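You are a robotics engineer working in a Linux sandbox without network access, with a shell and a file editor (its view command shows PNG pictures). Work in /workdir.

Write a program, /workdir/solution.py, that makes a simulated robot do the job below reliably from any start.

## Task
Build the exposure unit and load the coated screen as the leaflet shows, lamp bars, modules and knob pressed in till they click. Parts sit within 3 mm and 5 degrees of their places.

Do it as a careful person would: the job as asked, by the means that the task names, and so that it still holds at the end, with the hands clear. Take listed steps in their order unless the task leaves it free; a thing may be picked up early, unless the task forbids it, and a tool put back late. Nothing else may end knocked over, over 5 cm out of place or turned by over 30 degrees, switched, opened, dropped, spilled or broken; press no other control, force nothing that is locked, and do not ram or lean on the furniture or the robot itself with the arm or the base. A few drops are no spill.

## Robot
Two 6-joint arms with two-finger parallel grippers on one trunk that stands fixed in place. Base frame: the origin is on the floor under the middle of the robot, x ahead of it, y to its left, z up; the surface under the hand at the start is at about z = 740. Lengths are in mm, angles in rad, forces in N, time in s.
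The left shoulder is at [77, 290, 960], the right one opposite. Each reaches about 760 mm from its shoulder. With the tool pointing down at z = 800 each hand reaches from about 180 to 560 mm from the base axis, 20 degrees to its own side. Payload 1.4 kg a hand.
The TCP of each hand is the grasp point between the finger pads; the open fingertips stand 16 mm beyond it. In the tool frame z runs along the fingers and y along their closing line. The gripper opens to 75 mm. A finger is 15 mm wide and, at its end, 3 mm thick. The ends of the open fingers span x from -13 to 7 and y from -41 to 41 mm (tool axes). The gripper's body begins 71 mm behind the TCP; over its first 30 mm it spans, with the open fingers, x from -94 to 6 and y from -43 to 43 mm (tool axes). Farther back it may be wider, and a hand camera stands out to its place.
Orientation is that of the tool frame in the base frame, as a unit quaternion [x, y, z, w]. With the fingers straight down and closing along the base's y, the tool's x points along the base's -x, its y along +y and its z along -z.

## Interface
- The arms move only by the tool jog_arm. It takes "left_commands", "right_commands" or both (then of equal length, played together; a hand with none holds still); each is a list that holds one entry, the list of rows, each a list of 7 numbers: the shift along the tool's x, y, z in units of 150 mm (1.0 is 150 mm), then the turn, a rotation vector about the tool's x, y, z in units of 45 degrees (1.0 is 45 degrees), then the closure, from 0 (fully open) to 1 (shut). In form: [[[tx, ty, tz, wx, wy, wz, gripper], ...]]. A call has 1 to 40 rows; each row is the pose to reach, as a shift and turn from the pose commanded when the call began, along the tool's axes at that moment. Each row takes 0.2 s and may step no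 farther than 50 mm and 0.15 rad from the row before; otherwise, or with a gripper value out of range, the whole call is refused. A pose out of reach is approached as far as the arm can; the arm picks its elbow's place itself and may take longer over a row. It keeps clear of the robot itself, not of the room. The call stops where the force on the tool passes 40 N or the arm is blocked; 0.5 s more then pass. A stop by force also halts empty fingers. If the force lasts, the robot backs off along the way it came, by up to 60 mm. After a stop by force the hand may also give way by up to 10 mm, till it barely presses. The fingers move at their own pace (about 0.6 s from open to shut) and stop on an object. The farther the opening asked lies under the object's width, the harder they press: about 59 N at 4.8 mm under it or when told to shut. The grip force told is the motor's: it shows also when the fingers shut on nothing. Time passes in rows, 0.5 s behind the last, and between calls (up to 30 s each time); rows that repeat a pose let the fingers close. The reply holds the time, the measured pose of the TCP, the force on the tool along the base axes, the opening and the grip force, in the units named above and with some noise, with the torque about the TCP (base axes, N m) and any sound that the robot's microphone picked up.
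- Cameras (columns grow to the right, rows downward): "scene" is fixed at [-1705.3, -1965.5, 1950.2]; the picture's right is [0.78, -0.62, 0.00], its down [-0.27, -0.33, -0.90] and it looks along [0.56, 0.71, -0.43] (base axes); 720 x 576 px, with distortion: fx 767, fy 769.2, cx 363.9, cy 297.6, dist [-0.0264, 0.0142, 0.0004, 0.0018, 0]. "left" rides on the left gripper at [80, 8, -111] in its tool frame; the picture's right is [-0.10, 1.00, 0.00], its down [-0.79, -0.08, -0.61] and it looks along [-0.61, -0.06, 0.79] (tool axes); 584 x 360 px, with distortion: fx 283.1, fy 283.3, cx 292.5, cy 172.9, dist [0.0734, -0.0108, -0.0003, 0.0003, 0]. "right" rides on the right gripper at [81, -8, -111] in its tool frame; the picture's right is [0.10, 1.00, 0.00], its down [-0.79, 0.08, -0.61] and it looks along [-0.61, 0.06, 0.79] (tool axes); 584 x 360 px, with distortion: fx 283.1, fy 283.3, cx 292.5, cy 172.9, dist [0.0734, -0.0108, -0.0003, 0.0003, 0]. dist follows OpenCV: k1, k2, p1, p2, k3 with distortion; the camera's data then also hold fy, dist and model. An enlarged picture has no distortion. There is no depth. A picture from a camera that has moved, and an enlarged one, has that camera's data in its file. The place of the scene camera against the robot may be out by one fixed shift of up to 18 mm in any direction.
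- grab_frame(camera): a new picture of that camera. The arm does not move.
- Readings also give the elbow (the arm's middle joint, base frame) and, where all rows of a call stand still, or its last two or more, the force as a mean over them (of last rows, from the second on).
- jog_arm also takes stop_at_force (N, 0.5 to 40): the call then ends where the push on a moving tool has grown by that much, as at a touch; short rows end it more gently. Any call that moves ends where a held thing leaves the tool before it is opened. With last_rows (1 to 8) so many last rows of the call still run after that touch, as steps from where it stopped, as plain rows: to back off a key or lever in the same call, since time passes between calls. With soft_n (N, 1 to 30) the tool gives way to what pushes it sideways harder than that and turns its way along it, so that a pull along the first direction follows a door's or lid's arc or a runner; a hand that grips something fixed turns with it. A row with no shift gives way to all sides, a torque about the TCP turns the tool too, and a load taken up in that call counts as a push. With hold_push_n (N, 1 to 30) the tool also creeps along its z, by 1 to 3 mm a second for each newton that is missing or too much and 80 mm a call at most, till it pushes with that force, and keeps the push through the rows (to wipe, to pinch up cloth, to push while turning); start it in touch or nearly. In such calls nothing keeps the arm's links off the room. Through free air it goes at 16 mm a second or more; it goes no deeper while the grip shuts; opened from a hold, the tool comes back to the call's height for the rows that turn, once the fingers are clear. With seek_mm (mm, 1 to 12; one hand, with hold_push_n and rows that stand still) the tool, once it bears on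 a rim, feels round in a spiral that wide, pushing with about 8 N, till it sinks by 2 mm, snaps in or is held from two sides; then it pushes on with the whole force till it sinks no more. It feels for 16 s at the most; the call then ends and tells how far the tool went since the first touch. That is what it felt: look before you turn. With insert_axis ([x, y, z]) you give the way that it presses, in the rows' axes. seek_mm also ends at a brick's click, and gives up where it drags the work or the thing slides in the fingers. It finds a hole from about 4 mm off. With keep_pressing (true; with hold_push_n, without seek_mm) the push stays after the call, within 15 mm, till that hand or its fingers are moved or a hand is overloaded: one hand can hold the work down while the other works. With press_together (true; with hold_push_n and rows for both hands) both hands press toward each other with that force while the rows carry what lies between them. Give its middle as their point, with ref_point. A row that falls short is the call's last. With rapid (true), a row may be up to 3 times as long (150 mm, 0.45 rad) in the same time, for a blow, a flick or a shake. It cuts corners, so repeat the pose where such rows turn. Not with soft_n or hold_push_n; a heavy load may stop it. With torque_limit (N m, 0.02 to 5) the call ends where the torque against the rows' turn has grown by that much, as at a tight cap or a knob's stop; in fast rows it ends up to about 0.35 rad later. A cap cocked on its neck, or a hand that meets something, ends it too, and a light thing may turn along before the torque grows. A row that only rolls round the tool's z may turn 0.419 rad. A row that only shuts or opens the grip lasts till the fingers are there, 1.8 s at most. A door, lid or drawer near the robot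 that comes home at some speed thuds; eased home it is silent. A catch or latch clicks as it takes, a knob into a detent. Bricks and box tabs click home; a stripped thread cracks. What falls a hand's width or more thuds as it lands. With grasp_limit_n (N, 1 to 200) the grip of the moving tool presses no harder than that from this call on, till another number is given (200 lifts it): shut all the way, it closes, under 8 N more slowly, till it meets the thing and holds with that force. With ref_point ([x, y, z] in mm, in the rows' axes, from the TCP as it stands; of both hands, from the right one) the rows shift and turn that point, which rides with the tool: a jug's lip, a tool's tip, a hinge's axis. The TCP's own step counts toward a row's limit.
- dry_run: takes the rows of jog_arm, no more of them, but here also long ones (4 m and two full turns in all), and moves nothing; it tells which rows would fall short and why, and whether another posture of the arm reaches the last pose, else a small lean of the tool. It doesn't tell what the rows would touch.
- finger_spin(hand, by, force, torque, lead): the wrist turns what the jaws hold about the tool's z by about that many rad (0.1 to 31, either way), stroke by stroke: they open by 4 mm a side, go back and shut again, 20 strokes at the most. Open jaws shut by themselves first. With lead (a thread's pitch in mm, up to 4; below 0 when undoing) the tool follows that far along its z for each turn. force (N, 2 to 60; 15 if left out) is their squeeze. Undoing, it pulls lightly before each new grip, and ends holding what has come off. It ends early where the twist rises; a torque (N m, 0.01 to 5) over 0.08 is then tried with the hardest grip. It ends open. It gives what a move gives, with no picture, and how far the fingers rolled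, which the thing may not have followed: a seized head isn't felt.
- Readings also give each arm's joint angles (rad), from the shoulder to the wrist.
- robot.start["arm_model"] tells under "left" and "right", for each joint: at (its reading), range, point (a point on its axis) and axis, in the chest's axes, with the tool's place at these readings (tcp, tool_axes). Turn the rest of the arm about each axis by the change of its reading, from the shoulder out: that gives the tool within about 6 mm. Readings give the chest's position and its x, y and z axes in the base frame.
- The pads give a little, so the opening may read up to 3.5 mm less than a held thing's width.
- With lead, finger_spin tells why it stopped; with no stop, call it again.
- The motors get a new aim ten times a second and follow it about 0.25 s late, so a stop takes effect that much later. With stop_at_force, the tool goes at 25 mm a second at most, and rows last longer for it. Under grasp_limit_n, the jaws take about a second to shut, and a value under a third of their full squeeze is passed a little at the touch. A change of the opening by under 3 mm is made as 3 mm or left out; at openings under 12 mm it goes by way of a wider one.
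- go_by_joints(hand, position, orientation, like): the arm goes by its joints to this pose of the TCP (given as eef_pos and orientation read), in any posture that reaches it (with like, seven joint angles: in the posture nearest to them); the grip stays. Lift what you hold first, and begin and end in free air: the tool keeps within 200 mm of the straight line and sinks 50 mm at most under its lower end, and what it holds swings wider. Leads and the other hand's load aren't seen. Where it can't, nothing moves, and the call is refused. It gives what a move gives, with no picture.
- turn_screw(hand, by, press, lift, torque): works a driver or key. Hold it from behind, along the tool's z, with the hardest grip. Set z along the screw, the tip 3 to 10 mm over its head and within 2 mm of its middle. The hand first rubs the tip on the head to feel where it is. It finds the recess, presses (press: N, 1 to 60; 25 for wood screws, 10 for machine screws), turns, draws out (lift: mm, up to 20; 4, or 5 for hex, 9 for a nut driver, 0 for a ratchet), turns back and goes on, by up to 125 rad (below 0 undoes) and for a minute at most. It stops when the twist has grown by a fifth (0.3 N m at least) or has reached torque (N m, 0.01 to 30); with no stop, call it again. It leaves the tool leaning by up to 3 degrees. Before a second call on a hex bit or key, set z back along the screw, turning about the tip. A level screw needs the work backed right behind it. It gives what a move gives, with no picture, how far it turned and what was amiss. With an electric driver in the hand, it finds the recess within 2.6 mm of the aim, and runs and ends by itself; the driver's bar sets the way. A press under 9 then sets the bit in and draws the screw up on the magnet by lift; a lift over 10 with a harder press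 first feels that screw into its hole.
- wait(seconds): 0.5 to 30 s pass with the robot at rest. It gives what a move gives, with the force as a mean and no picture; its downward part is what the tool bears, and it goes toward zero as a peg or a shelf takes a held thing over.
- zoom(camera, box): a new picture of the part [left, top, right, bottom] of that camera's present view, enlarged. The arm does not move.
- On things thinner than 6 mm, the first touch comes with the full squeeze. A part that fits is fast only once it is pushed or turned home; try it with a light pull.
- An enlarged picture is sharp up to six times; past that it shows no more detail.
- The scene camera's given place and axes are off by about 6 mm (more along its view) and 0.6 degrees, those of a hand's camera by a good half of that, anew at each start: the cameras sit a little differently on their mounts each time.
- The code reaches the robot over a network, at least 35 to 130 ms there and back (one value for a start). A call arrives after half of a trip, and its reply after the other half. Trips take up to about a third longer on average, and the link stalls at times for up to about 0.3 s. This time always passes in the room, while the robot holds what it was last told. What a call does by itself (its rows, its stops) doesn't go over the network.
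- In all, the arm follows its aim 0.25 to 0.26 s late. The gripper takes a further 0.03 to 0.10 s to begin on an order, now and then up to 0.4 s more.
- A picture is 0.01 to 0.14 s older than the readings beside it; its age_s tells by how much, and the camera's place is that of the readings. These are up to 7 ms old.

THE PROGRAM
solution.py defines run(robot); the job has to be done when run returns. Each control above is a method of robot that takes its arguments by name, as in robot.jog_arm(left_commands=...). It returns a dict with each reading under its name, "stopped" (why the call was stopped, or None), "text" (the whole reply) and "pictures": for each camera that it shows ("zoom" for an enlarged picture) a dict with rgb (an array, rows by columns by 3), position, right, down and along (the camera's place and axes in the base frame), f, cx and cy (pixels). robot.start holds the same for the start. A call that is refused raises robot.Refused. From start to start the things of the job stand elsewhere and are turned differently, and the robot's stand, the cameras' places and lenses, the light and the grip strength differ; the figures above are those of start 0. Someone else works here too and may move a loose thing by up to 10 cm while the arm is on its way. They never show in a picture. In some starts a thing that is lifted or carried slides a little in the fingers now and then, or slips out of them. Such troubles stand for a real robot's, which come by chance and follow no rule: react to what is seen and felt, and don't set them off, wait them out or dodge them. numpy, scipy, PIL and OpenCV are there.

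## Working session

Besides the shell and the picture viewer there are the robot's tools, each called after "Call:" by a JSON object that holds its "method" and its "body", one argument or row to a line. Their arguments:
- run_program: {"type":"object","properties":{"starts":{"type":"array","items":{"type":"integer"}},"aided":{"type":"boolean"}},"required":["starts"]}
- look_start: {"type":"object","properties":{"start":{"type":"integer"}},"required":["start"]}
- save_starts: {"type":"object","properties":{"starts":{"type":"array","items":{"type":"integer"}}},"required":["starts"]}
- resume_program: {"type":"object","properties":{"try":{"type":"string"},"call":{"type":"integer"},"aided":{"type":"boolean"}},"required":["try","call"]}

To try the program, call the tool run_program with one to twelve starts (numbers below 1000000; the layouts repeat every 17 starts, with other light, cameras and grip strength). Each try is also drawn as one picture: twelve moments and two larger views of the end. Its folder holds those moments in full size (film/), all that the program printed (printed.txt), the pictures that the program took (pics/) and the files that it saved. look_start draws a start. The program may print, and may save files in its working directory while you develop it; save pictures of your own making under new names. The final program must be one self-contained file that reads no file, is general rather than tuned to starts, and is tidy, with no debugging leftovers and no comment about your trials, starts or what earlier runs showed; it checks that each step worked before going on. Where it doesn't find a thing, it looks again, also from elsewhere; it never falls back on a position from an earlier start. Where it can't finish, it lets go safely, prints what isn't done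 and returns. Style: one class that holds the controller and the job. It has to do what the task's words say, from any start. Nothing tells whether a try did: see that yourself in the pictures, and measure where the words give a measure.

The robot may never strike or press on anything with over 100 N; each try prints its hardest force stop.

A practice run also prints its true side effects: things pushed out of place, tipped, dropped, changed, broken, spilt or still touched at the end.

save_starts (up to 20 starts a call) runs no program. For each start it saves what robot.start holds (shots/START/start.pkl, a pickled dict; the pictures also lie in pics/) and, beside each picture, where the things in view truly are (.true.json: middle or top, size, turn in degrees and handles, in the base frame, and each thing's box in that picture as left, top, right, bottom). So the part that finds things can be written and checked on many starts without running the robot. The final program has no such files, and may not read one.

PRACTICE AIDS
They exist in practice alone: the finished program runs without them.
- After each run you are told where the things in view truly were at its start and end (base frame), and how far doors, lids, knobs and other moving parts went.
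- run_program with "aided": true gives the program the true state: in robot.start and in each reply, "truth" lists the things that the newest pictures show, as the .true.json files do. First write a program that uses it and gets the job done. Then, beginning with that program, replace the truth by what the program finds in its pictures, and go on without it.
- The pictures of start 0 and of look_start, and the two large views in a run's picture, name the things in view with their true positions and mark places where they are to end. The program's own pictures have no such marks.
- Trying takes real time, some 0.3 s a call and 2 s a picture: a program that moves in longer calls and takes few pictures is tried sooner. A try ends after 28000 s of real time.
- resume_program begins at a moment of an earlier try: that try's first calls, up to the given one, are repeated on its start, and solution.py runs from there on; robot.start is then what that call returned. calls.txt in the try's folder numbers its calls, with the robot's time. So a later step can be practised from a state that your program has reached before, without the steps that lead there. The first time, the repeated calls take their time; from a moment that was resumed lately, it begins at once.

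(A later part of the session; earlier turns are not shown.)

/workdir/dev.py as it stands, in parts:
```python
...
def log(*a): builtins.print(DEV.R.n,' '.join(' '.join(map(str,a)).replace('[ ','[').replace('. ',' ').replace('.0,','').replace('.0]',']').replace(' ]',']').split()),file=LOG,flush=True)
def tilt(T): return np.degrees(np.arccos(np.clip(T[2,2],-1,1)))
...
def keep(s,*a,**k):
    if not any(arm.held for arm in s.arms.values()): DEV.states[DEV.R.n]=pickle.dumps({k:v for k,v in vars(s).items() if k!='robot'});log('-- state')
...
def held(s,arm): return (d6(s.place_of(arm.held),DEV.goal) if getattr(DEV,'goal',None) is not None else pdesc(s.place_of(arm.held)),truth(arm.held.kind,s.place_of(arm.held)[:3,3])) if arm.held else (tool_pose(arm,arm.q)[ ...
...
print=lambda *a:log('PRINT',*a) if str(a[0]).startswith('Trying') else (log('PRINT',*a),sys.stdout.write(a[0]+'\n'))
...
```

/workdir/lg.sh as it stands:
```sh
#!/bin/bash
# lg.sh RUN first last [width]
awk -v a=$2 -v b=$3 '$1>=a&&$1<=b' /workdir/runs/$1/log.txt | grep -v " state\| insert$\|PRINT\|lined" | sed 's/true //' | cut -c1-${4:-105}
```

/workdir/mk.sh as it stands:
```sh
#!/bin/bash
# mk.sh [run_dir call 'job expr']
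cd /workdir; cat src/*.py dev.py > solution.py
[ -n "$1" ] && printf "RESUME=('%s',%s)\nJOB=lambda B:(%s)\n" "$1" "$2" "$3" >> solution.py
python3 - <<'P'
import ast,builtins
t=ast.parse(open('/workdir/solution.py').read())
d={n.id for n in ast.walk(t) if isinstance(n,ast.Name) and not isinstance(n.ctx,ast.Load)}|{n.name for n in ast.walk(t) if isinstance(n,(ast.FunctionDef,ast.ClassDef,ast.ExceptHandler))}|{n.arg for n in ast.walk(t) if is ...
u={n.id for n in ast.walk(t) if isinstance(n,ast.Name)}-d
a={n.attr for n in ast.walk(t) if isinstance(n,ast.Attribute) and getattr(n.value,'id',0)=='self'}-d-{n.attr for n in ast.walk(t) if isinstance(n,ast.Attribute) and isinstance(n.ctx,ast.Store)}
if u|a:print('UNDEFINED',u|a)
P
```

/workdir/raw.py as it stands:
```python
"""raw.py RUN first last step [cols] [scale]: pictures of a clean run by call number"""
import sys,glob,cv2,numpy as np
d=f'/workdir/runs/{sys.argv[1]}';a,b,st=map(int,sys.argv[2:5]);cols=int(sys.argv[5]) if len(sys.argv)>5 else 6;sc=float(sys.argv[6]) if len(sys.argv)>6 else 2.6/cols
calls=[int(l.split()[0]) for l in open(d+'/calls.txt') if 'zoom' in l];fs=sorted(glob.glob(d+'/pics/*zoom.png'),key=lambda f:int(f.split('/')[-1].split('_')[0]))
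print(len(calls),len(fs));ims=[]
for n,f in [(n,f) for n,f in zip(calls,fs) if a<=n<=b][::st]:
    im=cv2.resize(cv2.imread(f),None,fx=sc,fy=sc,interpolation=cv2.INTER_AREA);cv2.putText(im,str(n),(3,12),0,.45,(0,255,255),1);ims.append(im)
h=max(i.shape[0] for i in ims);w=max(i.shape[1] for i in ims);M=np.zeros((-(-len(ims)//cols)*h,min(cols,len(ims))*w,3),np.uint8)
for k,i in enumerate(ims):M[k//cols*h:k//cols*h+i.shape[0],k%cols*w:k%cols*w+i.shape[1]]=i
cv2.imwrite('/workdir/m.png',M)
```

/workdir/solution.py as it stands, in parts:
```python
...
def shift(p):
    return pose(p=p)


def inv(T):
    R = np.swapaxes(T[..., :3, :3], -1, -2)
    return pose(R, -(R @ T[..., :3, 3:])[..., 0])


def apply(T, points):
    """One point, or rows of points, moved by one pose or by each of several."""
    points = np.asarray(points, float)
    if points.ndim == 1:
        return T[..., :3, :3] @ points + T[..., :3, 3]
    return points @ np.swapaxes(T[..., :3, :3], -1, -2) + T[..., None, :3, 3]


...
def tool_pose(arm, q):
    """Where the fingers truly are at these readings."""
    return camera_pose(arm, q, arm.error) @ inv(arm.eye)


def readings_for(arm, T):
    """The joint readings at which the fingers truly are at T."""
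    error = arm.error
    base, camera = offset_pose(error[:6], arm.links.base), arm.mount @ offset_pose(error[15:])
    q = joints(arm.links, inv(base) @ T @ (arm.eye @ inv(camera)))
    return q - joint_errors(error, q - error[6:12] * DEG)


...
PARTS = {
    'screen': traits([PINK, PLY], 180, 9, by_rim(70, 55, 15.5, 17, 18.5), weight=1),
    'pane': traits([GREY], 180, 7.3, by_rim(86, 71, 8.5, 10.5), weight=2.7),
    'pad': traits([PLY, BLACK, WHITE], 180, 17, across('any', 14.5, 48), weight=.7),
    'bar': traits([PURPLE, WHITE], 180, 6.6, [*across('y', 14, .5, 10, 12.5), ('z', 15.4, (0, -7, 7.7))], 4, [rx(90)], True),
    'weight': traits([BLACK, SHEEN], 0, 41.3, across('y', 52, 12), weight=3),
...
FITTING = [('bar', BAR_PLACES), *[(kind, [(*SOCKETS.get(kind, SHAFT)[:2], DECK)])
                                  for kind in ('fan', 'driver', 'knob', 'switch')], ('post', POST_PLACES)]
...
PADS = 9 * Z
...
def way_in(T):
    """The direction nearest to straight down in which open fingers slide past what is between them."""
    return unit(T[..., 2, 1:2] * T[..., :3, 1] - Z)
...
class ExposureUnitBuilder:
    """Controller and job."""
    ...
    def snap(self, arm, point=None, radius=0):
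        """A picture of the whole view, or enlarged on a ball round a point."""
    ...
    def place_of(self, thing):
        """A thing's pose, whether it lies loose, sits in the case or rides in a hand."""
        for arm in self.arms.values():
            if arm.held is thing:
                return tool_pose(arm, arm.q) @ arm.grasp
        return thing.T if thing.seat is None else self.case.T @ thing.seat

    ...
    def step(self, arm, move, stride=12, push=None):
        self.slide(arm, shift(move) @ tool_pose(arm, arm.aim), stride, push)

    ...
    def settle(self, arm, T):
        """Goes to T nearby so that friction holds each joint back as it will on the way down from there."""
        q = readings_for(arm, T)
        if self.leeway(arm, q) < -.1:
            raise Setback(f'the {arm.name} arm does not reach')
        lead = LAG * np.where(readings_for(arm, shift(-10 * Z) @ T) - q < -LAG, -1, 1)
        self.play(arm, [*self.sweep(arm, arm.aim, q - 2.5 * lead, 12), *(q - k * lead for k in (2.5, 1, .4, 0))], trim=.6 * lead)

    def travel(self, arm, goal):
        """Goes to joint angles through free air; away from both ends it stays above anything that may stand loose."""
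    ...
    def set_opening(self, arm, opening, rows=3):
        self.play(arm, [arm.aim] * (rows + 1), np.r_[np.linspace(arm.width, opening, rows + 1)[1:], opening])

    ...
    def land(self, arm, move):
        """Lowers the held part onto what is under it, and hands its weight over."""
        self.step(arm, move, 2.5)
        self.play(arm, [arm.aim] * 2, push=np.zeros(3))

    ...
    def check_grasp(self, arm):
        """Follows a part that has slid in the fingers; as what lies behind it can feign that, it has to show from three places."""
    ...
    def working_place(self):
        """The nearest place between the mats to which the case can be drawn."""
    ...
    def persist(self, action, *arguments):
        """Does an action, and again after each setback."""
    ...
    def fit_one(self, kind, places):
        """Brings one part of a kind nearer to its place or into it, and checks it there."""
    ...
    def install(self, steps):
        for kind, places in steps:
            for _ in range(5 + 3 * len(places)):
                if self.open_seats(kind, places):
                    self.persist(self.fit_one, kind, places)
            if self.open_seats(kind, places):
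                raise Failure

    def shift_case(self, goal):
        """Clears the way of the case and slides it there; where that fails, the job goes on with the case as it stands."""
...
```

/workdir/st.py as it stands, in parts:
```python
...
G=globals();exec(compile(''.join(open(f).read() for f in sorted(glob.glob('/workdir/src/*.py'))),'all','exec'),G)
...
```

View /workdir/m.png

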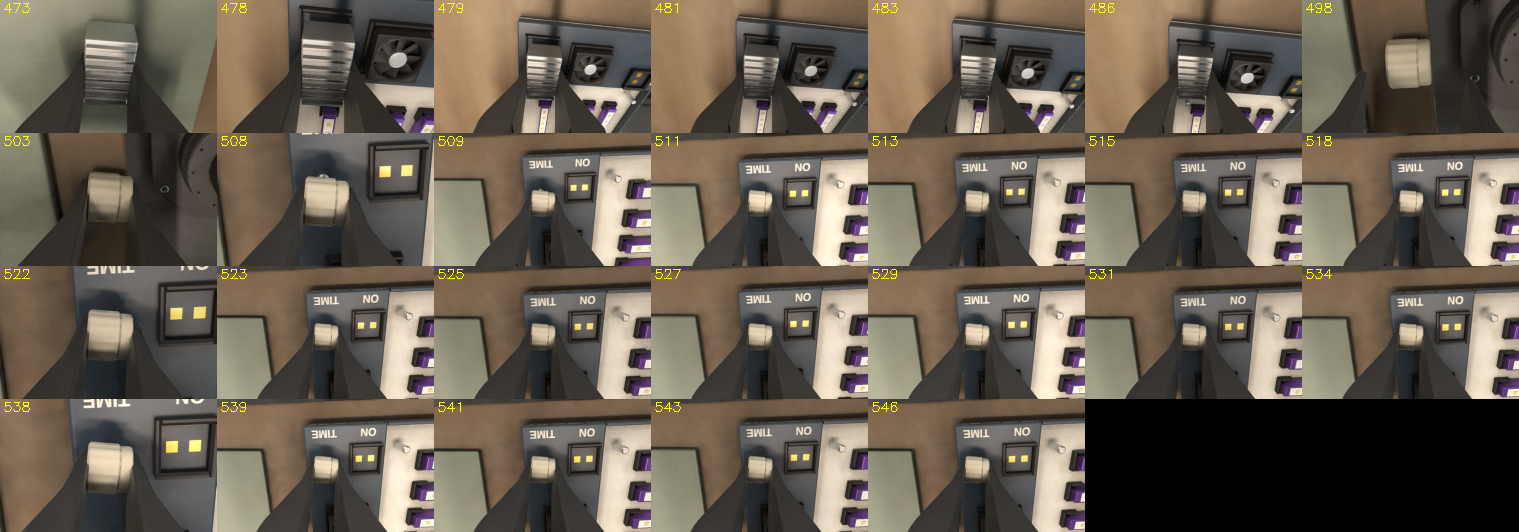

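```bash
cd /workdir && cat src/e_find.py; sed -n '1,91p' src/g_plan.py; grep -n "knob" src/b_shapes.py; grep -h "knob" runs/030_start59/log.txt | head
```

```text
    # ------------------------------------------------------------ finding things

    def place_of(self, thing):
        """A thing's pose, whether it lies loose, sits in the case or rides in a hand."""
        for arm in self.arms.values():
            if arm.held is thing:
                return tool_pose(arm, arm.q) @ arm.grasp
        return thing.T if thing.seat is None else self.case.T @ thing.seat

    def views(self, pictures, kind, T, skip=None, frame=np.eye(4)):
        """The pictures as views for fitting a model at T, each with the known things that may hide it."""
        model, views = SHAPES[kind], []
        others = [(SHAPES[thing.kind], self.place_of(thing)) for thing in [self.case, *self.things] if thing is not skip]
        for picture in pictures:
            eye, hiders = picture.T[:3, 3], []
            ray = apply(T, model.centre) - eye
            for other, where in others:
                middle = apply(where, other.centre) - eye
                aside = norm(middle - ray * np.clip(middle @ ray / (ray @ ray), 0, 1))
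                if aside < (norm(model.size) + norm(other.size)) / 2:
                    hiders.append((other, inv(where) @ picture.T))
            views.append((picture, hiders, inv(picture.T) @ frame))
        return views

    def find_fixtures(self, pictures):
        """The two mats and the leaflet, which the hands and the case have to keep clear of."""
        flat, y = stiffness(50, 50, .1, .05, .05, 10), self.case.T[1, 3]
        self.fixtures = []
        views = [(picture, [], inv(picture.T)) for picture in pictures]
        trials = [('leaflet', (25, 12, 8, 4, 2), [shift((x, y + side, TABLE)) for x in (660, 710, 760)
                                                  for side in (-70, 0, 70)])]
        for hand in HANDS:
            region = np.array([[360, -115], [590, 115]]) + [0, y + 290 * SIDE[hand]]
            turns = pose(rz(np.arange(-15, 16, 3)), -6 * Z)
            trials.append(('mat', (8, 4, 2), [T for picture in pictures if picture.arm.name == hand for _, T in
                                              scan(picture, picture.mask, SHAPES['mat'], turns, region, 5)[:1]]))
        for kind, blurs, guesses in trials:
            fits = [fit(views, SHAPES[kind], T, flat, blurs) for T in guesses]
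            best = max(fits, key=lambda found: found.score * min(found.share, 1.5), default=None)
            if best and best.score > .4:
                self.fixtures.append(Record(kind=kind, T=best.T, seat=None))
        mats = [fixture for fixture in self.fixtures if fixture.kind == 'mat']
        if not mats:
            raise Setback('the work mats are not in view')
        self.fixtures += [Record(kind='pegs', T=mat.T, seat=None) for mat in mats if mat.T[1, 3] > y]
        self.arms['left'].wall = self.bench()[1, 1] + 210
        for arm in self.arms.values():
            pixels = 1 + np.vstack([picture.image[silhouette(picture, SHAPES['mat'], mat.T) > picture.mask]
                                    for picture in pictures if picture.arm is arm for mat in mats])
            arm.mat_colour = np.median(pixels / pixels[:, 1:2], axis=0) * np.median(pixels[:, 1])

    def surface(self, *skip):
        """The height map of all that is not in a hand or to be skipped."""
        skip = [*skip, *(arm.held for arm in self.arms.values())]
        return height_map([(SHAPES[thing.kind], self.place_of(thing)) for thing in [self.case, *self.fixtures, *self.things]
                           if not any(thing is other for other in skip)])

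    def judge(self, pictures, kind, T, ground, blurs=(6, 4, 2.5, 1.5, .8, .4)):
        """Fits a loose part from a guess; the merit drops unless it has the part's colours and rests on the ground."""
        model = SHAPES[kind]
        found = fit(self.views(pictures, kind, T), model, T, stiffness(10, 10, 3, 8, 8, 15), blurs, slack=1.2)
        placed = apply(found.T, model.edges['point'])
        if not found.matches or headroom(ground.low, placed) < -7 or headroom(ground.high, placed) > 7:
            found.score, found.merit = 0, -1e3
            return found
        pixels = np.vstack([match.picture.image[cv2.erode(silhouette(match.picture, model, found.T), None)
                                                > match.picture.mask][::5] for match in found.matches])
        found.colour = coloured(pixels, pictures[0].arm.mat_colour, PARTS[kind].colours).sum() / (len(pixels) + 1)
        doubt = max(0, .6 - found.colour) + .015 * (1 - found.T[2, 2]) + .2 * (kind in ('bar', 'switch') and found.T[2, 2] < -.7)
        found.score, found.merit = found.score * (1 - doubt), found.merit - .5 * doubt * found.sought
        return found

    def ground(self):
        """What a loose part may rest on; what seems to lie on the leaflet is printed there."""
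        heights = self.surface(*(fixture for fixture in self.fixtures if fixture.kind == 'pegs'))
        heights[height_map([(SHAPES['leaflet'], fixture.T) for fixture in self.fixtures if fixture.kind == 'leaflet']) > TABLE] += 300
        return Record(heights=heights, low=-widened(-heights, 4), high=widened(heights, 4))

    def masked(self, picture, things):
        return picture.mask + sum(silhouette(picture, SHAPES[thing.kind], self.place_of(thing)) for thing in things)

    def search(self, pictures, kind, region):
        """Fits of a kind of part anywhere in a region, the likeliest first and none on top of another."""
        model, part, ground = SHAPES[kind], PARTS[kind], self.ground()
        cell, points = 3.5 if model.size[1] > 80 else 2, model.edges['point']
        guesses = []
        for picture in pictures:
            mask = self.masked(picture, self.things)
            for score, T in scan(picture, mask, model, rests(kind, cell), region, cell, part.colours)[:2 + 2 * part.count]:
                ray = picture.T[:3, 3] - apply(T, model.centre)
                raised = shift(np.arange(-6, 100, 3)[:, None] * ray / ray[2]) @ T
                guesses.append((score, raised[np.argmax(headroom(ground.heights, apply(raised, points)) > -4)]))
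        guesses.sort(key=lambda guess: -guess[0])
        fits = [self.judge(pictures, kind, T, ground) for _, T in guesses[:8 + 8 * part.count]]
        kept = []
        for found in sorted(fits, key=lambda found: -found.merit):
            if found.score > .4 and all(norm(difference(found.T, other.T, model.centre)[:3]) > 22 for other in kept):
                kept.append(found)
        return kept

    def rummage(self, pictures, kind, point):
        """Fits a part that may lean in any way near a point, from random guesses that are bred and sifted."""
        model, ground, fits = SHAPES[kind], self.ground(), []
        known = [thing for thing in self.things + self.fixtures if thing.kind != 'mat']
        pictures = [Record(**{**vars(picture), 'mask': cv2.dilate(self.masked(picture, known), np.ones((9, 9)))})
                    for picture in pictures]
        turns = Rotation.random(200, self.chance).as_matrix()
        guesses = pose(turns, self.chance.normal(point, 35, (200, 3)) - turns @ model.centre)
        for scatter in np.outer(np.linspace(1, 0, 6), np.repeat([norm(model.size) / 10, .4], 3)):
            fits += [self.judge(pictures, kind, shift(-headroom(ground.heights, apply(T, model.edges['point'])) * Z) @ T,
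                                ground, (12, 9, 6, 4, 2, 1)) for T in guesses]
            fits = sorted(fits, key=lambda found: -found.merit)[:5]
            guesses = [nudged(found.T, self.chance.normal(0, scatter), model.centre) for found in fits * 10]
        return fits[0]

    def identify(self, pictures, kind, T):
        """The best fit near a guess, among all the ways that the part may lie there."""
        model, ground = SHAPES[kind], self.ground()
        region = apply(T, model.centre)[:2] + np.array([[-25], [25]])
        fits = [self.judge(pictures, kind, T, ground), *(found for found in self.search(pictures, kind, region)
                                                         if norm(difference(found.T, T, model.centre)[:2]) < 30)]
        T = max(fits, key=lambda found: found.merit).T
        if norm(model.size) < 75:
            middle = apply(T, model.centre)
            fits += [self.judge(pictures, kind, shift(middle - apply(rest, model.centre)) @ rest, ground)
                     for rest in rests(kind, 9)[::3]]
        for _ in range(2):
            T = max(fits, key=lambda found: found.merit).T
            guesses = [T @ over for over in turnovers(model)]
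            guesses += [nudged(T, step, model.centre) for step in self.chance.normal(0, [2] * 3 + [6 / norm(model.size)] * 3, (5, 6))]
            fits += [self.judge(pictures, kind, guess, ground, (2, 1.4, 1, .7, .5, .4)) for guess in guesses]
        return self.laid_flat(pictures, kind, max(fits, key=lambda found: found.merit), ground)

    def laid_flat(self, pictures, kind, found, ground):
        """Takes the small tilt out of a fit that has level ground under it."""
        model, axis = SHAPES[kind], found.T[:3, np.abs(found.T[2, :3]).argmax()]
        if not PARTS[kind].period and abs(found.T[2, 2]) < .5:
            axis = unit(Z - found.T[2, 2] * found.T[:3, 2])
        middle, tilt = apply(found.T, model.centre), np.cross(axis * np.sign(axis[2]), Z)
        level = ground.heights[map_index(apply(found.T, model.edges['point']))].max()
        if found.matches and norm(tilt) < .3 and ground.low[map_index(middle)] > level - 1:
            T = about(middle, rotation(tilt)) @ found.T
            T[2, 3] += level - apply(T, model.corners)[:, 2].min()
            flat = fit(self.views(pictures, kind, T), model, T, stiffness(5, 5, .7, .1, .1, 10), slack=1)
            if flat.merit > .8 * found.merit:
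                found.T = flat.T
        found.T = shift(np.clip(-headroom(ground.low, apply(found.T, model.edges['point'])), 0, 4) * Z) @ found.T
        return found

    # ------------------------------------------------------------ taking stock

    def nearest_arm(self, point):
        return min(self.arms.values(), key=lambda arm: norm(point - arm.links.base))

    def look_round(self, point, radius, count):
        """Pictures of a ball round a point from directions that differ."""
        arm = self.nearest_arm(point)
        self.call_up(arm)
        posts, pictures, arm.opening = self.lookouts(arm, point), [], 75
        cost = np.abs(posts.distance - 3.2 * radius) / 150 - 2 * np.minimum(posts.ray[:, 2], .85)
        for _ in range(count if len(cost) else 0):
            best = np.argmin(cost + 1.5 * np.abs(posts.q - arm.aim).max(1))
            cost = cost + 8 * np.maximum(0, .6 - norm(posts.ray - posts.ray[best], axis=1))
            self.travel(arm, posts.q[best])
            pictures.append(self.snap(arm, point, radius))
        return pictures

    def inspect(self, kind, T):
        """Measures a part from close by."""
        model = SHAPES[kind]
        return self.identify(self.look_round(apply(T, model.centre), norm(model.size) / 2 + 20, 3), kind, T)

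    def missing(self, kind):
        return PARTS[kind].count - sum(thing.kind == kind for thing in self.things)

    def follow_up(self, kind, candidates):
        """Inspects what looks like a missing part, and takes into stock what is one."""
        doubtful = []

        def enter(found):
            centre = apply(found.T, SHAPES[kind].centre)
            if self.missing(kind) and all(norm(centre - apply(self.place_of(thing), SHAPES[thing.kind].centre)) > 12
                                          for thing in self.things):
                self.things.append(Record(kind=kind, T=found.T, seat=None, unsure=False))

        for candidate in sorted(candidates, key=lambda found: -found.score)[:self.missing(kind) + 4]:
            if not self.missing(kind) or len(doubtful) >= self.missing(kind) and candidate.score < .6:
                break
            found = self.inspect(kind, candidate.T)
            if found.score > .8:
                enter(found)
            elif found.score > .68:
                doubtful.append(found)
        for found in sorted(doubtful, key=lambda found: -found.score):
            enter(found)

    def bench(self):
        """Low and high corner of the area that the mats and the case span."""
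        mats = np.array([fixture.T[:2, 3] for fixture in self.fixtures if fixture.kind == 'mat'])
        middle = np.r_[mats[:, 0].mean(), mats[:, 1].mean() if len(mats) == 2 else self.case.T[1, 3]]
        return middle + np.array([[-175, -415], [175, 415]])

    def take_stock(self, kinds, pictures=()):
        """Finds the missing parts of these kinds: in the given pictures, then in new ones from nearer and nearer."""
        region = self.bench() + [[-70, -70], [110, 70]]
        for spacing in (None, 260, 170):
            if spacing and any(map(self.missing, kinds)):
                xs, ys = (np.linspace(low + 90, high - 90, 1 + round((high - low - 180) / spacing)) for low, high in region.T)
                pictures = [picture for point in lattice(xs, ys, [TABLE]) for picture in self.look_round(point, spacing / 2, 1)]
            for kind in filter(self.missing, kinds):
                self.follow_up(kind, self.search(pictures, kind, region))

    def find_again(self, thing):
        """Looks for a part where it was last, then round there, then all over the bench."""
        T, model = self.place_of(thing), SHAPES[thing.kind]
        self.things = [other for other in self.things if other is not thing]
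        T = shift(-max(0, headroom(self.ground().heights, apply(T, model.edges['point']))) * Z) @ T
        found = self.inspect(thing.kind, T)
        if found.score > (.65 if norm(difference(found.T, T, model.centre)[:3]) < 10 else .72):
            self.things.append(Record(kind=thing.kind, T=found.T, seat=None, unsure=False))
            return
        point = np.r_[T[:2, 3], TABLE + 15]
        pictures = self.look_round(point, 130, 3)
        self.follow_up(thing.kind, self.search(pictures, thing.kind, point[:2] + np.array([[-150], [150]])))
        if self.missing(thing.kind):
            self.follow_up(thing.kind, [self.rummage(pictures, thing.kind, point) for _ in range(3)])
        self.take_stock([thing.kind])

    def find_case(self):
        """Measures the case anew; a new place has to show in two pictures."""
        point, places = apply(self.case.T, SHAPES['case'].centre), [self.case.T]
        for count, doubt in ((1, 8), (3, 48)):
            for picture in self.look_round(point, 100 + 30 * count, count):
                T = self.sight_case(picture, self.case.T, doubt)
                if T is not None and any(norm((T - other)[:2, 3]) < 9 for other in places):
                    self.case.T = levelled(T, TABLE)
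                    return
                places += [T] * (T is not None)
        raise Setback('the case is not in view')

167:    'knob': shape(cylinder(0, 0, 10.9, 0, 13.15, 'plain'), cylinder(0, 0, 10.16, 13.15, 18, 'plain', .7),
216:    'knob': traits([CREAM, WHITE], 0, 11, across('y', 21.8, 9, 11.5), 1, [rx(90)], True),
222:                                  for kind in ('fan', 'driver', 'knob', 'switch')], ('post', POST_PLACES)]
133 inspect knob 0.92 [296.3 -348.4 751.9] y-91.8 T90.0 true [294 -345 751] y88 T90
437 plan knob 12.6 r@[297 -348 761] tilt7 ask0 m16 -> r@[355 -300 769] tilt7 ask0 m16 STAGE
440 refit knob 0.92 n68 [-0.2 1.5 0.1 0 0.6 1.7]
445 picked knob w 20.4 sag [-0.9 0 -0.3 0.2 0.1 0.1]
460 inspect knob 0.79 [356.1 -301.1 761.3] y164.4 T90.0 true [353 -298 760] y165 T90
460 plan knob 7.4 r@[353 -310 767] tilt52 ask1 m16 -> r@[339 -76 786] tilt37 ask0 m8
464 refit knob 0.93 n58 [-0.5 1.7 0.9 -1.2 0.3 0.2]
469 picked knob w 20.4 sag [-1 1.1 -0.8 0.1 0.1 0.2]
```

```bash
cd /workdir && ./mk.sh && cat >> solution.py <<'E'
JOB=lambda B:(B.persist(B.take_stock, PARTS, B.persist(B.survey)),keep(B))
E
python3 - <<'E'
import glob,re,collections,numpy as np
W=collections.defaultdict(list);R=collections.defaultdict(list);G=collections.defaultdict(list);I=collections.defaultdict(list)
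for f in glob.glob('/workdir/runs/02[4-9]_*/log.txt')+glob.glob('/workdir/runs/030_*/log.txt'):
    r=g=None
    for l in open(f):
        p=l.split()
        if len(p)<4: continue
        if p[1]=='refit' and p[2]!='case': r=float(p[3])
        if p[1]=='grasp1': g=float(p[2])
        if p[1]=='inspect': I[p[2]].append(float(p[3]))
        if p[1]=='picked': W[p[2]].append(float(p[4]));R[p[2]].append(r);G[p[2]].append(g)
for k in W: print(k,len(W[k]),'w',np.percentile(W[k],[0,2,50,98,100]).round(1),'refit',np.percentile(R[k],[0,2,10,50]).round(2),'grasp',np.percentile(G[k],[0,2,10,50]).round(2),'insp',np.percentile(I[k],[2,10,25,50]).round(2))
E
```

```text
Traceback (most recent call last):
  File "<stdin>", line 12, in <module>
TypeError: '<' not supported between instances of 'float' and 'NoneType'
```

Call:
{"method": "run_program", "body": {
  "starts": [110],
  "aided": true
}}

```text
start 110: the program ran to its end; ended at 312 s after 159 calls; force stops 0; side effects: none; picture: runs/033_start110/film.png
truly, at the start (base frame, mm): exposure unit case middle [500.0, 50.0, 759.0], turned -90.0 degrees; corner post middle [349.0, 205.0, 771.0], turned 64.0 degrees; corner post middle [386.0, 268.0, 780.0], turned -143.0 degrees; corner post middle [461.0, 211.0, 771.0], turned 88.0 degrees; corner post middle [563.0, 290.0, 780.0], turned 106.0 degrees; framed glass pane middle [606.0, 419.0, 755.0], turned -15.0 degrees; coated screen middle [397.0, 435.0, 758.0], turned 72.0 degrees; pressure pad middle [621.0, -219.0, 780.0], turned -93.0 degrees; ring weight middle [387.0, -366.0, 760.0], turned -171.0 degrees; lamp bar middle [537.0, -215.0, 757.0], turned -93.0 degrees; lamp bar middle [493.0, -213.0, 757.0], turned -93.0 degrees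; lamp bar middle [449.0, -211.0, 757.0], turned -93.0 degrees; lamp bar middle [341.0, -194.0, 757.0], turned -89.0 degrees; lamp driver middle [401.0, -240.0, 764.0], turned -103.0 degrees; cooling fan middle [662.0, -371.0, 758.0], turned -147.0 degrees; switch module middle [517.0, -350.0, 760.0], turned -155.0 degrees
truly, at the end (base frame, mm): exposure unit case middle [500.0, 50.0, 759.0], turned -90.0 degrees; corner post middle [349.0, 205.0, 771.0], turned 64.0 degrees; corner post middle [386.0, 268.0, 780.0], turned -143.0 degrees; corner post middle [461.0, 211.0, 771.0], turned 88.0 degrees; corner post middle [563.0, 290.0, 780.0], turned 106.0 degrees; framed glass pane middle [606.0, 419.0, 755.0], turned -15.0 degrees; coated screen middle [397.0, 435.0, 758.0], turned 72.0 degrees; pressure pad middle [621.0, -219.0, 780.0], turned -93.0 degrees; ring weight middle [387.0, -366.0, 760.0], turned -171.0 degrees; lamp bar middle [537.0, -215.0, 757.0], turned -93.0 degrees; lamp bar middle [493.0, -213.0, 757.0], turned -93.0 degrees; lamp bar middle [449.0, -211.0, 757.0], turned -93.0 degrees; lamp bar middle [341.0, -194.0, 757.0], turned -89.0 degrees; lamp driver middle [401.0, -240.0, 764.0], turned -103.0 degrees; cooling fan middle [662.0, -371.0, 758.0], turned -147.0 degrees; switch module middle [517.0, -350.0, 760.0], turned -155.0 degrees
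```

```bash
cd /workdir && grep knob runs/033_start110/log.txt
```

```text
134 inspect knob 0.91 [295.5 -348.1 751.6] y-91.3 T90.0
```

```bash
cd /workdir && cat > stats.py <<'E'
import glob,re,collections,numpy as np,sys
W=collections.defaultdict(list);R=collections.defaultdict(list);G=collections.defaultdict(list);I=collections.defaultdict(list)
for f in sum([glob.glob(f'/workdir/runs/{a}_*/log.txt') for a in sys.argv[1:]],[]):
    r=g=1
    for l in open(f):
        p=l.split()
        if len(p)<4: continue
        if p[1]=='refit' and p[2]!='case': r=float(p[3])
        if p[1] in('grasp1','grasp'): g=float(p[2])
        if p[1]=='inspect': I[p[2]].append(float(p[3]))
        if p[1]=='picked': W[p[2]].append(float(p[4]));R[p[2]].append(r);G[p[2]].append(g)
for k in W: print(k,len(W[k]),'w',np.percentile(W[k],[0,2,50,98,100]).round(1),'refit',np.percentile(R[k],[0,2,10,50]).round(2),'grasp',np.percentile(G[k],[0,2,10,50]).round(2),'insp',np.percentile(I[k],[2,10,25,50]).round(2))
E
python3 stats.py '02[4-9]' 030; cat st.py; python3 raw.py 032_start110 122 150 1 7
```

```text
bar 349 w [12.8 12.9 13.  15.2 15.2] refit [0.68 0.81 0.89 0.97] grasp [0.61 0.77 0.87 0.95] insp [0.13 0.85 0.89 0.93]
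post 302 w [14.4 14.6 14.8 15.1 62.3] refit [0.6  0.64 0.83 0.97] grasp [0.7  0.8  0.87 0.93] insp [0.   0.23 0.39 0.87]
fan 74 w [38.8 38.8 39.1 40.9 41.2] refit [0.82 0.84 0.87 0.96] grasp [0.54 0.57 0.74 0.98] insp [0.07 0.86 0.91 0.96]
driver 74 w [29.  29.  29.4 50.6 51.6] refit [0.81 0.84 0.88 0.96] grasp [0.73 0.74 0.83 0.94] insp [0.   0.28 0.43 0.82]
knob 74 w [20.1 20.2 20.5 21.  21.1] refit [0.72 0.77 0.82 1.  ] grasp [0.59 0.7  0.84 0.99] insp [0.   0.49 0.64 0.91]
switch 75 w [22.9 22.9 23.1 23.2 23.8] refit [0.91 0.94 0.98 1.  ] grasp [0.85 0.93 0.97 1.  ] insp [0.91 0.94 0.96 0.97]
pane 70 w [13.2 13.2 13.6 13.8 13.9] refit [0.82 0.82 0.85 0.9 ] grasp [0.75 0.76 0.83 0.89] insp [0.54 0.6  0.9  0.92]
screen 78 w [12.9 12.9 13.1 13.2 13.3] refit [0.62 0.87 0.95 0.98] grasp [0.6  0.83 0.95 0.98] insp [0.87 0.91 0.94 0.95]
pad 123 w [13.6 13.6 13.8 14.  14. ] refit [0.77 0.8  0.88 0.98] grasp [0.68 0.76 0.89 0.99] insp [0.   0.32 0.45 0.92]
weight 111 w [47.7 47.7 50.4 51.6 51.8] refit [0.58 0.62 0.74 0.89] grasp [0.47 0.54 0.71 0.87] insp [0.   0.   0.18 0.35]
"""load a dev state offline: B=state(run,call)"""
import glob,pickle,sys,types,numpy as np
G=globals();exec(compile(''.join(open(f).read() for f in sorted(glob.glob('/workdir/src/*.py'))),'all','exec'),G)
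np.set_printoptions(precision=2,suppress=True,linewidth=170)
_D={}
def data(run):
    if run not in _D:_D.clear();_D[run]=pickle.load(open(f'/workdir/runs/{run}/dev.pkl','rb'))
    return _D[run]
def up(B):
    vars(B).setdefault('loading',B.case.kind=='unit');B.case.kind='case';vars(B).setdefault('clicked',False)
def state(run,n):
    S=data(run)['states'];k=max([k for k in S if k<=n] or [min(S)]);B=ExposureUnitBuilder.__new__(ExposureUnitBuilder);vars(B).update(pickle.loads(S[k]));B.n=k;up(B);[vars(a).setdefault('wall',720) for a in B.arms.values()];return B
def pic(B,run,n):
    j,h,q,w,f,c=data(run)['pics'][n];arm=B.arms[h];arm.q,arm.width=q,w
    p=B.develop(arm,dict(rgb=cv2.imdecode(j,1)[...,::-1],f=f,cx=c[0]+.5,cy=c[1]+.5));p.n=n;return p
def tilt(T): return np.degrees(np.arccos(np.clip(T[2,2],-1,1)))
def pd(T,kind=None): return '%s y%.0f T%.0f'%((apply(T,SHAPES[kind].centre) if kind else T[:3,3]).round().astype(int),heading(T[:3,0]),tilt(T))
def sd(x): T=x['tool'];return '%s@%s t%d ask%d m%d'%(HANDS[x['arm']][0],T[:3,3].round().astype(int),180-tilt(T),np.degrees(np.arcsin(abs(T[2,1]))),x['margin'])
def pl(P): return 'none' if not np.isfinite(P.cost) else '%s %.1f %s -> %s %s'%(P.thing.kind,P.cost,sd(P.pick),sd(P.put),'' if P.seat is not None else 'STAGE')
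def top(B,name='m.png'):
    h=B.surface();im=cv2.applyColorMap(np.clip((h-738)*3,0,255).astype(np.uint8),cv2.COLORMAP_TURBO)[40:340,130:770][::-1,::-1];return im
762 762
```

View /workdir/m.png

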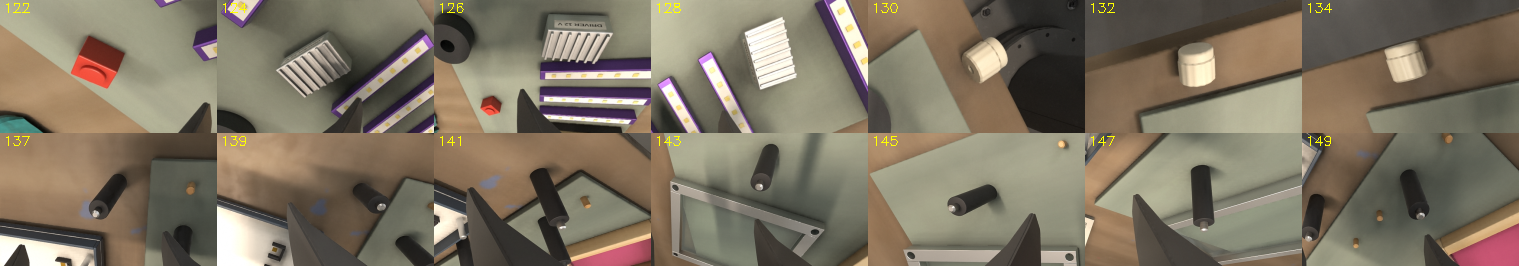

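```bash
cd /workdir && ./mk.sh && cat >> solution.py <<'E'
JOB=lambda B:(B.persist(B.take_stock, PARTS, B.persist(B.survey)),B.shift_case(B.working_place()),B.install(FITTING[:3]),B.fit_one(*FITTING[3]))
E
cmp <(head -159 runs/032_start110/calls.txt) <(head -159 runs/033_start110/calls.txt)
```

```text
/dev/fd/63 /dev/fd/62 differ: byte 244, line 16
```

Call:
{"method": "run_program", "body": {
  "starts": [110,107],
  "aided": true
}}

```text
start 110: the program ran to its end; ended at 863 s after 502 calls; force stops 0; side effects: none; picture: runs/034_start110/film.png
truly, at the start (base frame, mm): exposure unit case middle [500.0, 50.0, 759.0], turned -90.0 degrees; corner post middle [349.0, 205.0, 771.0], turned 64.0 degrees; corner post middle [386.0, 268.0, 780.0], turned -143.0 degrees; corner post middle [461.0, 211.0, 771.0], turned 88.0 degrees; corner post middle [563.0, 290.0, 780.0], turned 106.0 degrees; framed glass pane middle [606.0, 419.0, 755.0], turned -15.0 degrees; coated screen middle [397.0, 435.0, 758.0], turned 72.0 degrees; pressure pad middle [621.0, -219.0, 780.0], turned -93.0 degrees; ring weight middle [387.0, -366.0, 760.0], turned -171.0 degrees; lamp bar middle [537.0, -215.0, 757.0], turned -93.0 degrees; lamp bar middle [493.0, -213.0, 757.0], turned -93.0 degrees; lamp bar middle [449.0, -211.0, 757.0], turned -93.0 degrees; lamp bar middle [341.0, -194.0, 757.0], turned -89.0 degrees; lamp driver middle [401.0, -240.0, 764.0], turned -103.0 degrees; cooling fan middle [662.0, -371.0, 758.0], turned -147.0 degrees; switch module middle [517.0, -350.0, 760.0], turned -155.0 degrees
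truly, at the end (base frame, mm): exposure unit case middle [392.0, 46.0, 759.0], turned -95.0 degrees; corner post middle [438.0, 297.0, 780.0], turned -103.0 degrees; corner post middle [386.0, 268.0, 780.0], turned -142.0 degrees; corner post middle [461.0, 211.0, 771.0], turned 88.0 degrees; corner post middle [563.0, 290.0, 780.0], turned 106.0 degrees; framed glass pane middle [606.0, 419.0, 755.0], turned -15.0 degrees; coated screen middle [397.0, 435.0, 758.0], turned 72.0 degrees; pressure pad middle [621.0, -219.0, 780.0], turned -93.0 degrees; ring weight middle [387.0, -366.0, 760.0], turned -171.0 degrees; lamp bar middle [450.0, 82.0, 760.0], turned -95.0 degrees; lamp bar middle [378.0, 88.0, 760.0], turned -95.0 degrees; lamp bar middle [342.0, 91.0, 760.0], turned -95.0 degrees; lamp bar middle [414.0, 85.0, 760.0], turned -95.0 degrees; lamp driver middle [451.0, -59.0, 781.0], turned -95.0 degrees; cooling fan middle [395.0, -54.0, 775.0], turned -5.0 degrees; switch module middle [517.0, -350.0, 760.0], turned -155.0 degrees

start 107: the program ran to its end; ended at 1558 s after 937 calls; force stops 0; side effects: none; picture: runs/034_start107/film.png
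truly, at the start (base frame, mm): exposure unit case middle [530.0, 210.0, 759.0], turned -89.0 degrees; corner post middle [546.0, 413.0, 780.0], turned -19.0 degrees; corner post middle [670.0, 360.0, 771.0], turned 53.0 degrees; corner post middle [385.0, 362.0, 771.0], turned -106.0 degrees; corner post middle [454.0, 469.0, 780.0], turned 171.0 degrees; framed glass pane middle [650.0, 562.0, 755.0], turned -172.0 degrees; coated screen middle [377.0, 588.0, 758.0], turned -109.0 degrees; pressure pad middle [617.0, -39.0, 780.0], turned -92.0 degrees; ring weight middle [644.0, -224.0, 759.0], turned 135.0 degrees; lamp bar middle [297.0, -177.0, 747.0], turned -88.0 degrees; lamp bar middle [513.0, -14.0, 757.0], turned 62.0 degrees; lamp bar middle [444.0, -31.0, 757.0], turned -92.0 degrees; lamp bar middle [340.0, -10.0, 757.0], turned -144.0 degrees; lamp driver middle [674.0, -151.0, 763.0], turned 8.0 degrees; cooling fan middle [407.0, -218.0, 756.0], turned -78.0 degrees; switch module middle [560.0, -160.0, 760.0], turned -21.0 degrees
truly, at the end (base frame, mm): exposure unit case middle [398.0, 212.0, 759.0], turned -90.0 degrees; corner post middle [546.0, 413.0, 780.0], turned -19.0 degrees; corner post middle [670.0, 360.0, 771.0], turned 53.0 degrees; corner post middle [414.0, -26.0, 757.0], turned 73.0 degrees; corner post middle [454.0, 469.0, 780.0], turned 171.0 degrees; framed glass pane middle [650.0, 562.0, 755.0], turned -172.0 degrees; coated screen middle [377.0, 588.0, 758.0], turned -109.0 degrees; pressure pad middle [617.0, -39.0, 780.0], turned -92.0 degrees; ring weight middle [644.0, -225.0, 759.0], turned 135.0 degrees; lamp bar middle [452.0, 253.0, 760.0], turned -90.0 degrees; lamp bar middle [416.0, 253.0, 760.0],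 turned 90.0 degrees; lamp bar middle [380.0, 252.0, 760.0], turned -90.0 degrees; lamp bar middle [344.0, 252.0, 760.0], turned -89.0 degrees; lamp driver middle [467.0, 113.0, 781.0], turned 91.0 degrees; cooling fan middle [411.0, 112.0, 775.0], turned 90.0 degrees; switch module middle [560.0, -160.0, 760.0], turned -21.0 degrees
```

```bash
cd /workdir && grep "knob\|SETBACK" runs/034_start110/log.txt | cut -c1-130 | head -20; echo; grep "plan \|SETBACK" runs/034_start107/log.txt | cut -c1-130
```

```text
134 inspect knob 0.87 [295.3 -347.6 752.1] y-92.0 T90.0
375 SETBACK in grip the fingers did not get the fan
479 plan knob 12.6 r@[296 -348 761] tilt7 ask0 m16 -> r@[403 -290 769] tilt7 ask0 m16 STAGE
482 refit knob 0.91 n68 [-0.4 0.9 -0.4 0 0.5 2.3]
487 picked knob w 20.4 sag [-2.4 1.1 -0 0 0.3 0.3]
502 inspect knob 0.84 [401.1 -290.6 760.1] y-119.7 T90.0

170 plan post 4.3 l@[375 365 781] tilt7 ask0 m16 -> l@[403 -28 790] tilt7 ask0 m16 STAGE
223 plan bar 0.8 l@[332 -9 769] tilt7 ask0 m16 -> l@[334 254 772] tilt7 ask0 m8
251 plan bar 2.7 l@[438 -27 769] tilt7 ask0 m16 -> l@[368 258 772] tilt7 ask0 m8
279 plan bar 7.2 r@[505 -14 770] tilt22 ask0 m16 -> r@[353 -56 770] tilt22 ask0 m16 STAGE
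304 plan bar 1.0 l@[356 -54 769] tilt0 ask0 m16 -> l@[404 258 772] tilt0 ask0 m8
335 plan bar 16.9 r@[291 -176 763] tilt7 ask0 m16 -> r@[408 -77 769] tilt58 ask58 m3 STAGE
361 plan bar 18.9 l@[396 -55 772] tilt7 ask0 m8 -> l@[409 -64 769] tilt58 ask58 m3 STAGE
390 plan bar 15.4 r@[453 -98 772] tilt7 ask0 m16 -> r@[390 -83 769] tilt58 ask58 m3 STAGE
413 plan bar 15.4 l@[411 -97 773] tilt12 ask9 m16 -> l@[385 -64 769] tilt58 ask58 m3 STAGE
443 plan bar 15.3 r@[397 -87 772] tilt0 ask0 m16 -> r@[391 -94 769] tilt58 ask58 m3 STAGE
466 plan bar 16.6 r@[410 -109 772] tilt7 ask0 m16 -> r@[402 -95 769] tilt58 ask58 m3 STAGE
489 plan bar 15.3 r@[424 -107 772] tilt0 ask0 m16 -> r@[391 -94 769] tilt58 ask58 m3 STAGE
513 plan bar 15.3 r@[411 -104 772] tilt0 ask0 m16 -> r@[391 -94 769] tilt58 ask58 m3 STAGE
536 plan bar 15.3 r@[411 -109 772] tilt0 ask0 m16 -> r@[391 -94 769] tilt58 ask58 m3 STAGE
559 plan bar 15.7 r@[411 -109 772] tilt0 ask0 m16 -> r@[355 -106 769] tilt58 ask58 m3 STAGE
582 plan bar 15.6 r@[375 -122 772] tilt0 ask0 m16 -> r@[369 -91 769] tilt58 ask58 m3 STAGE
606 plan bar 15.4 r@[386 -109 772] tilt0 ask0 m16 -> r@[367 -106 769] tilt58 ask58 m3 STAGE
630 plan bar 1.6 l@[374 -113 769] tilt7 ask0 m16 -> l@[440 257 772] tilt7 ask0 m8
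666 plan fan 6.0 r@[401 -217 776] tilt8 ask3 m16 -> r@[402 114 794] tilt22 ask0 m8
697 plan driver 31.4 r@[666 -147 772] tilt41 ask3 m16 -> r@[459 110 789] tilt59 ask0 m8
793 SETBACK in bear the right arm was stopped (stopped in row 4 (right hand): the arm was blocked (hand on something outside); the
815 plan driver 17.2 r@[670 -156 771] tilt36 ask11 m18 -> r@[361 -70 772] tilt52 ask0 m16 STAGE
846 plan driver 0.8 l@[364 -66 776] tilt7 ask0 m16 -> l@[457 114 793] tilt7 ask0 m8
860 SETBACK in travel the left arm was stopped (stopped in row 1 (left hand): the held thing left the tool; the commanded pose is 
873 plan driver 0.9 l@[364 -66 775] tilt7 ask0 m16 -> l@[460 116 793] tilt7 ask0 m8
909 plan knob 10.5 r@[495 -241 758] tilt37 ask0 m16 -> r@[402 -178 767] tilt40 ask0 m8 STAGE
```

```bash
cd /workdir && ./lg.sh 034_start107 489 536 140; grep -n "'bar'" -A3 src/b_shapes.py | cut -c1-200; sed -n '/^# A finger in/,/^def open/p' src/b_shapes.py; grep -n "^PADS" src/*.py; grep -c "ask58 m3" runs/0[12]*/log.txt runs/030*/log.txt | grep -v ":0"; python3 show.py 034_start107 490-513 4 0.6
```

```text
489 inspect bar 0.92 [423.6 -106.8 756.4] y60.0 T90.0 [428 -109 756] y59 T90
489 plan bar 15.3 r@[424 -107 772] tilt0 ask0 m16 -> r@[391 -94 769] tilt58 ask58 m3 STAGE
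492 refit bar 0.98 n81 [-1.6 0.6 -0.2 -0.4 -0.1 0.4]
492 correct [-0.3 1.9 0.7 -0.5 -0 0.3]
497 shut w 14.9 want 15.4 at [422.2 -107.2 769] truth [428 -109 756] y59 T90
498 grasp1 0.94 n51 [-0.2 -0.2 -0 0 -0.3 -0.1]
498 picked bar w 14.9 sag [-1.5 -2.2 -3.3 -0.2 0.2 0.1]
500 set_down
507 find_again
513 inspect bar 0.97 [410.9 -104.1 756.1] y59.5 T90.0 [414 -107 756] y59 T90
513 plan bar 15.3 r@[411 -104 772] tilt0 ask0 m16 -> r@[391 -94 769] tilt58 ask58 m3 STAGE
516 refit bar 0.96 n77 [-2.7 0.1 -0.1 -0.4 -0.1 0.7]
516 correct [-1.9 1.3 0.3 -0.5 0 0.7]
520 shut w 14.9 want 15.4 at [408.1 -105 771.6] truth [414 -107 756] y59 T90
521 grasp1 0.96 n53 [-0.5 0 -0 0 -0.3 -0.3]
521 picked bar w 14.9 sag [-1.3 -2.1 -2.1 -0.1 0.2 0.1]
523 set_down
530 find_again
536 inspect bar 0.98 [410.3 -108.3 756.1] y59.7 T90.1 [415 -110 756] y59 T90
536 plan bar 15.3 r@[411 -109 772] tilt0 ask0 m16 -> r@[391 -94 769] tilt58 ask58 m3 STAGE
161:    'bar': lamp_bar(),
162-    'fan': shape(box(0, 0, 40, 40, 0, 18, 'dark', 1.1), disc((0, 0, 18), 6.45, 'light', weight=2.5)),
163-    'driver': shape(box(0, 0, 50, 30, 0, 25.2, 'plain', .6), patch((0, 0, 25.2), 49.6, 29.6, 'light'),
164-                    *[box(7 * k, 0, 1.6, 28, 25.2, 30, 'plain', weight=0) for k in range(-3, 4)],
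--
211:    'bar': traits([PURPLE, WHITE], 180, 6.6, [*across('y', 14, .5, 10, 12.5), ('z', 15.4, (0, -7, 7.7))], 4, [rx(90)], True),
212-    'weight': traits([BLACK, SHEEN], 0, 41.3, across('y', 52, 12), weight=3),
213-    'fan': traits([BLACK], 90, 5.5, across('y', 40, 15.5, 18.5), clicks=True),
214-    'switch': traits([RED], 90, 5.5, across('y', 24, 11, 14.5, 18), 1, [rx(90)], True),
--
221:FITTING = [('bar', BAR_PLACES), *[(kind, [(*SOCKETS.get(kind, SHAFT)[:2], DECK)])
222-                                  for kind in ('fan', 'driver', 'knob', 'switch')], ('post', POST_PLACES)]
223-LOADING = [(kind, [(-40, 0, z)]) for kind, z in (('pane', PANE), ('screen', 70.8), ('pad', 72.3), ('weight', 93.6))]
224-HOVER = 4
# A finger in the tool's frame, y from its pad: the line that the camera sees, and two convex halves.
FINGER_LINE = np.array([[-32, 0, -22], [-6.3, 0, 14.9], [6, 0, 15.5], [7.7, 2.1, 14], [8, 6.8, -13.4], [8.8, 17, -40]])
FINGER_HALVES = (np.array([*FINGER_LINE[1:5], [8, 0, -13.4], [-26, 0, -13.4]]),
                 np.array([[8, 0, -13.4], [8, 6.8, -13.4], [-26, 0, -13.4], [-62, 0, -55], [9, 24, -52],
                           [10, 0, -71], [10, 27, -71], [-90, 0, -71]]))


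def open_fingers():
src/c_vision.py:242:PADS = 9 * Z
runs/025_start18/log.txt:6
runs/025_start22/log.txt:10
runs/026_start39/log.txt:1
runs/027_start35/log.txt:4
runs/027_start39/log.txt:6
runs/030_start56/log.txt:6
```

View /workdir/m.png

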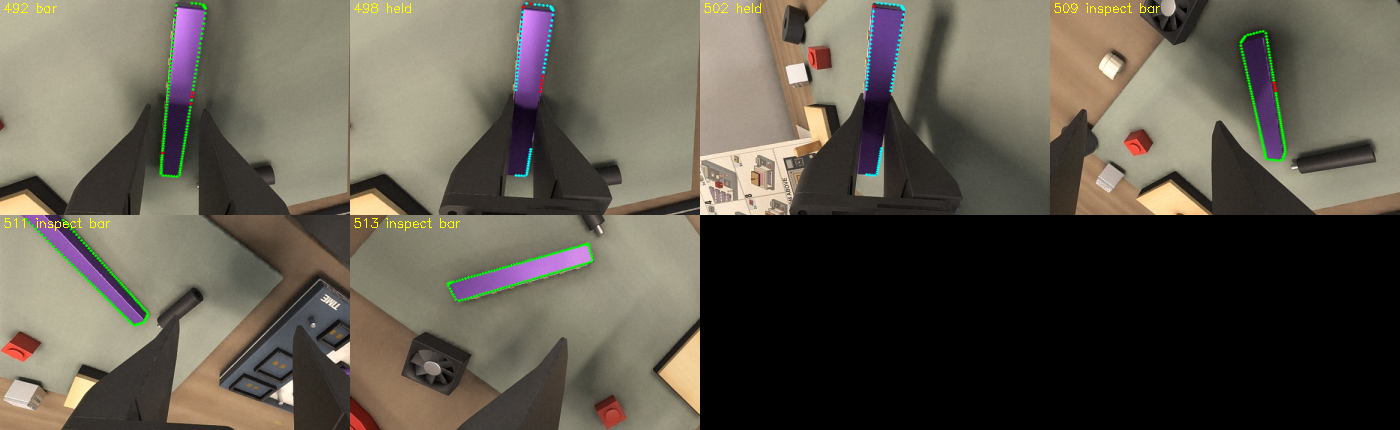

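```bash
cd /workdir && ./mk.sh 034_start107 489 "[B.fit_one(*FITTING[0]) for _ in range(2)]" && cat > tip.py <<'E'
def peek(s,arm,tag):
    s.snap(arm);T=tool_pose(arm,arm.q);t=min([t for t in DEV.R.truth if t['name']=='lamp bar'],key=lambda t:norm(T[:3,3]-t['centre']),default=None)
    log('PEEK',tag,'w',arm.width,'pads',apply(T,PADS).round(1),'aim',apply(tool_pose(arm,arm.aim),PADS).round(1),'tilt %.1f'%(180-tilt(T)),t and (t['centre'],t['tilt']))
def set_down(self, arm, stance):
    self.travel(arm, readings_for(arm, shift(25 * Z) @ stance['tool']))
    self.check_grasp(arm)
    self.settle(arm, shift(10 * Z) @ stance['tool'] @ stance['grasp'] @ inv(arm.grasp));peek(self,arm,'over')
    self.land(arm, -12.5 * Z);peek(self,arm,'landed')
    arm.held.T, arm.held = self.place_of(arm.held), None
    self.set_opening(arm, min(75, arm.width + stance['margin'] + 2));peek(self,arm,'open')
    arm.point = PADS
    for k in (3,3,3,3,23):
        self.step(arm, -k * way_in(tool_pose(arm, arm.aim)), 7, np.zeros(3));peek(self,arm,'out')
ExposureUnitBuilder.set_down=set_down
E
cat tip.py >> solution.py
```

```text
(no output)
```

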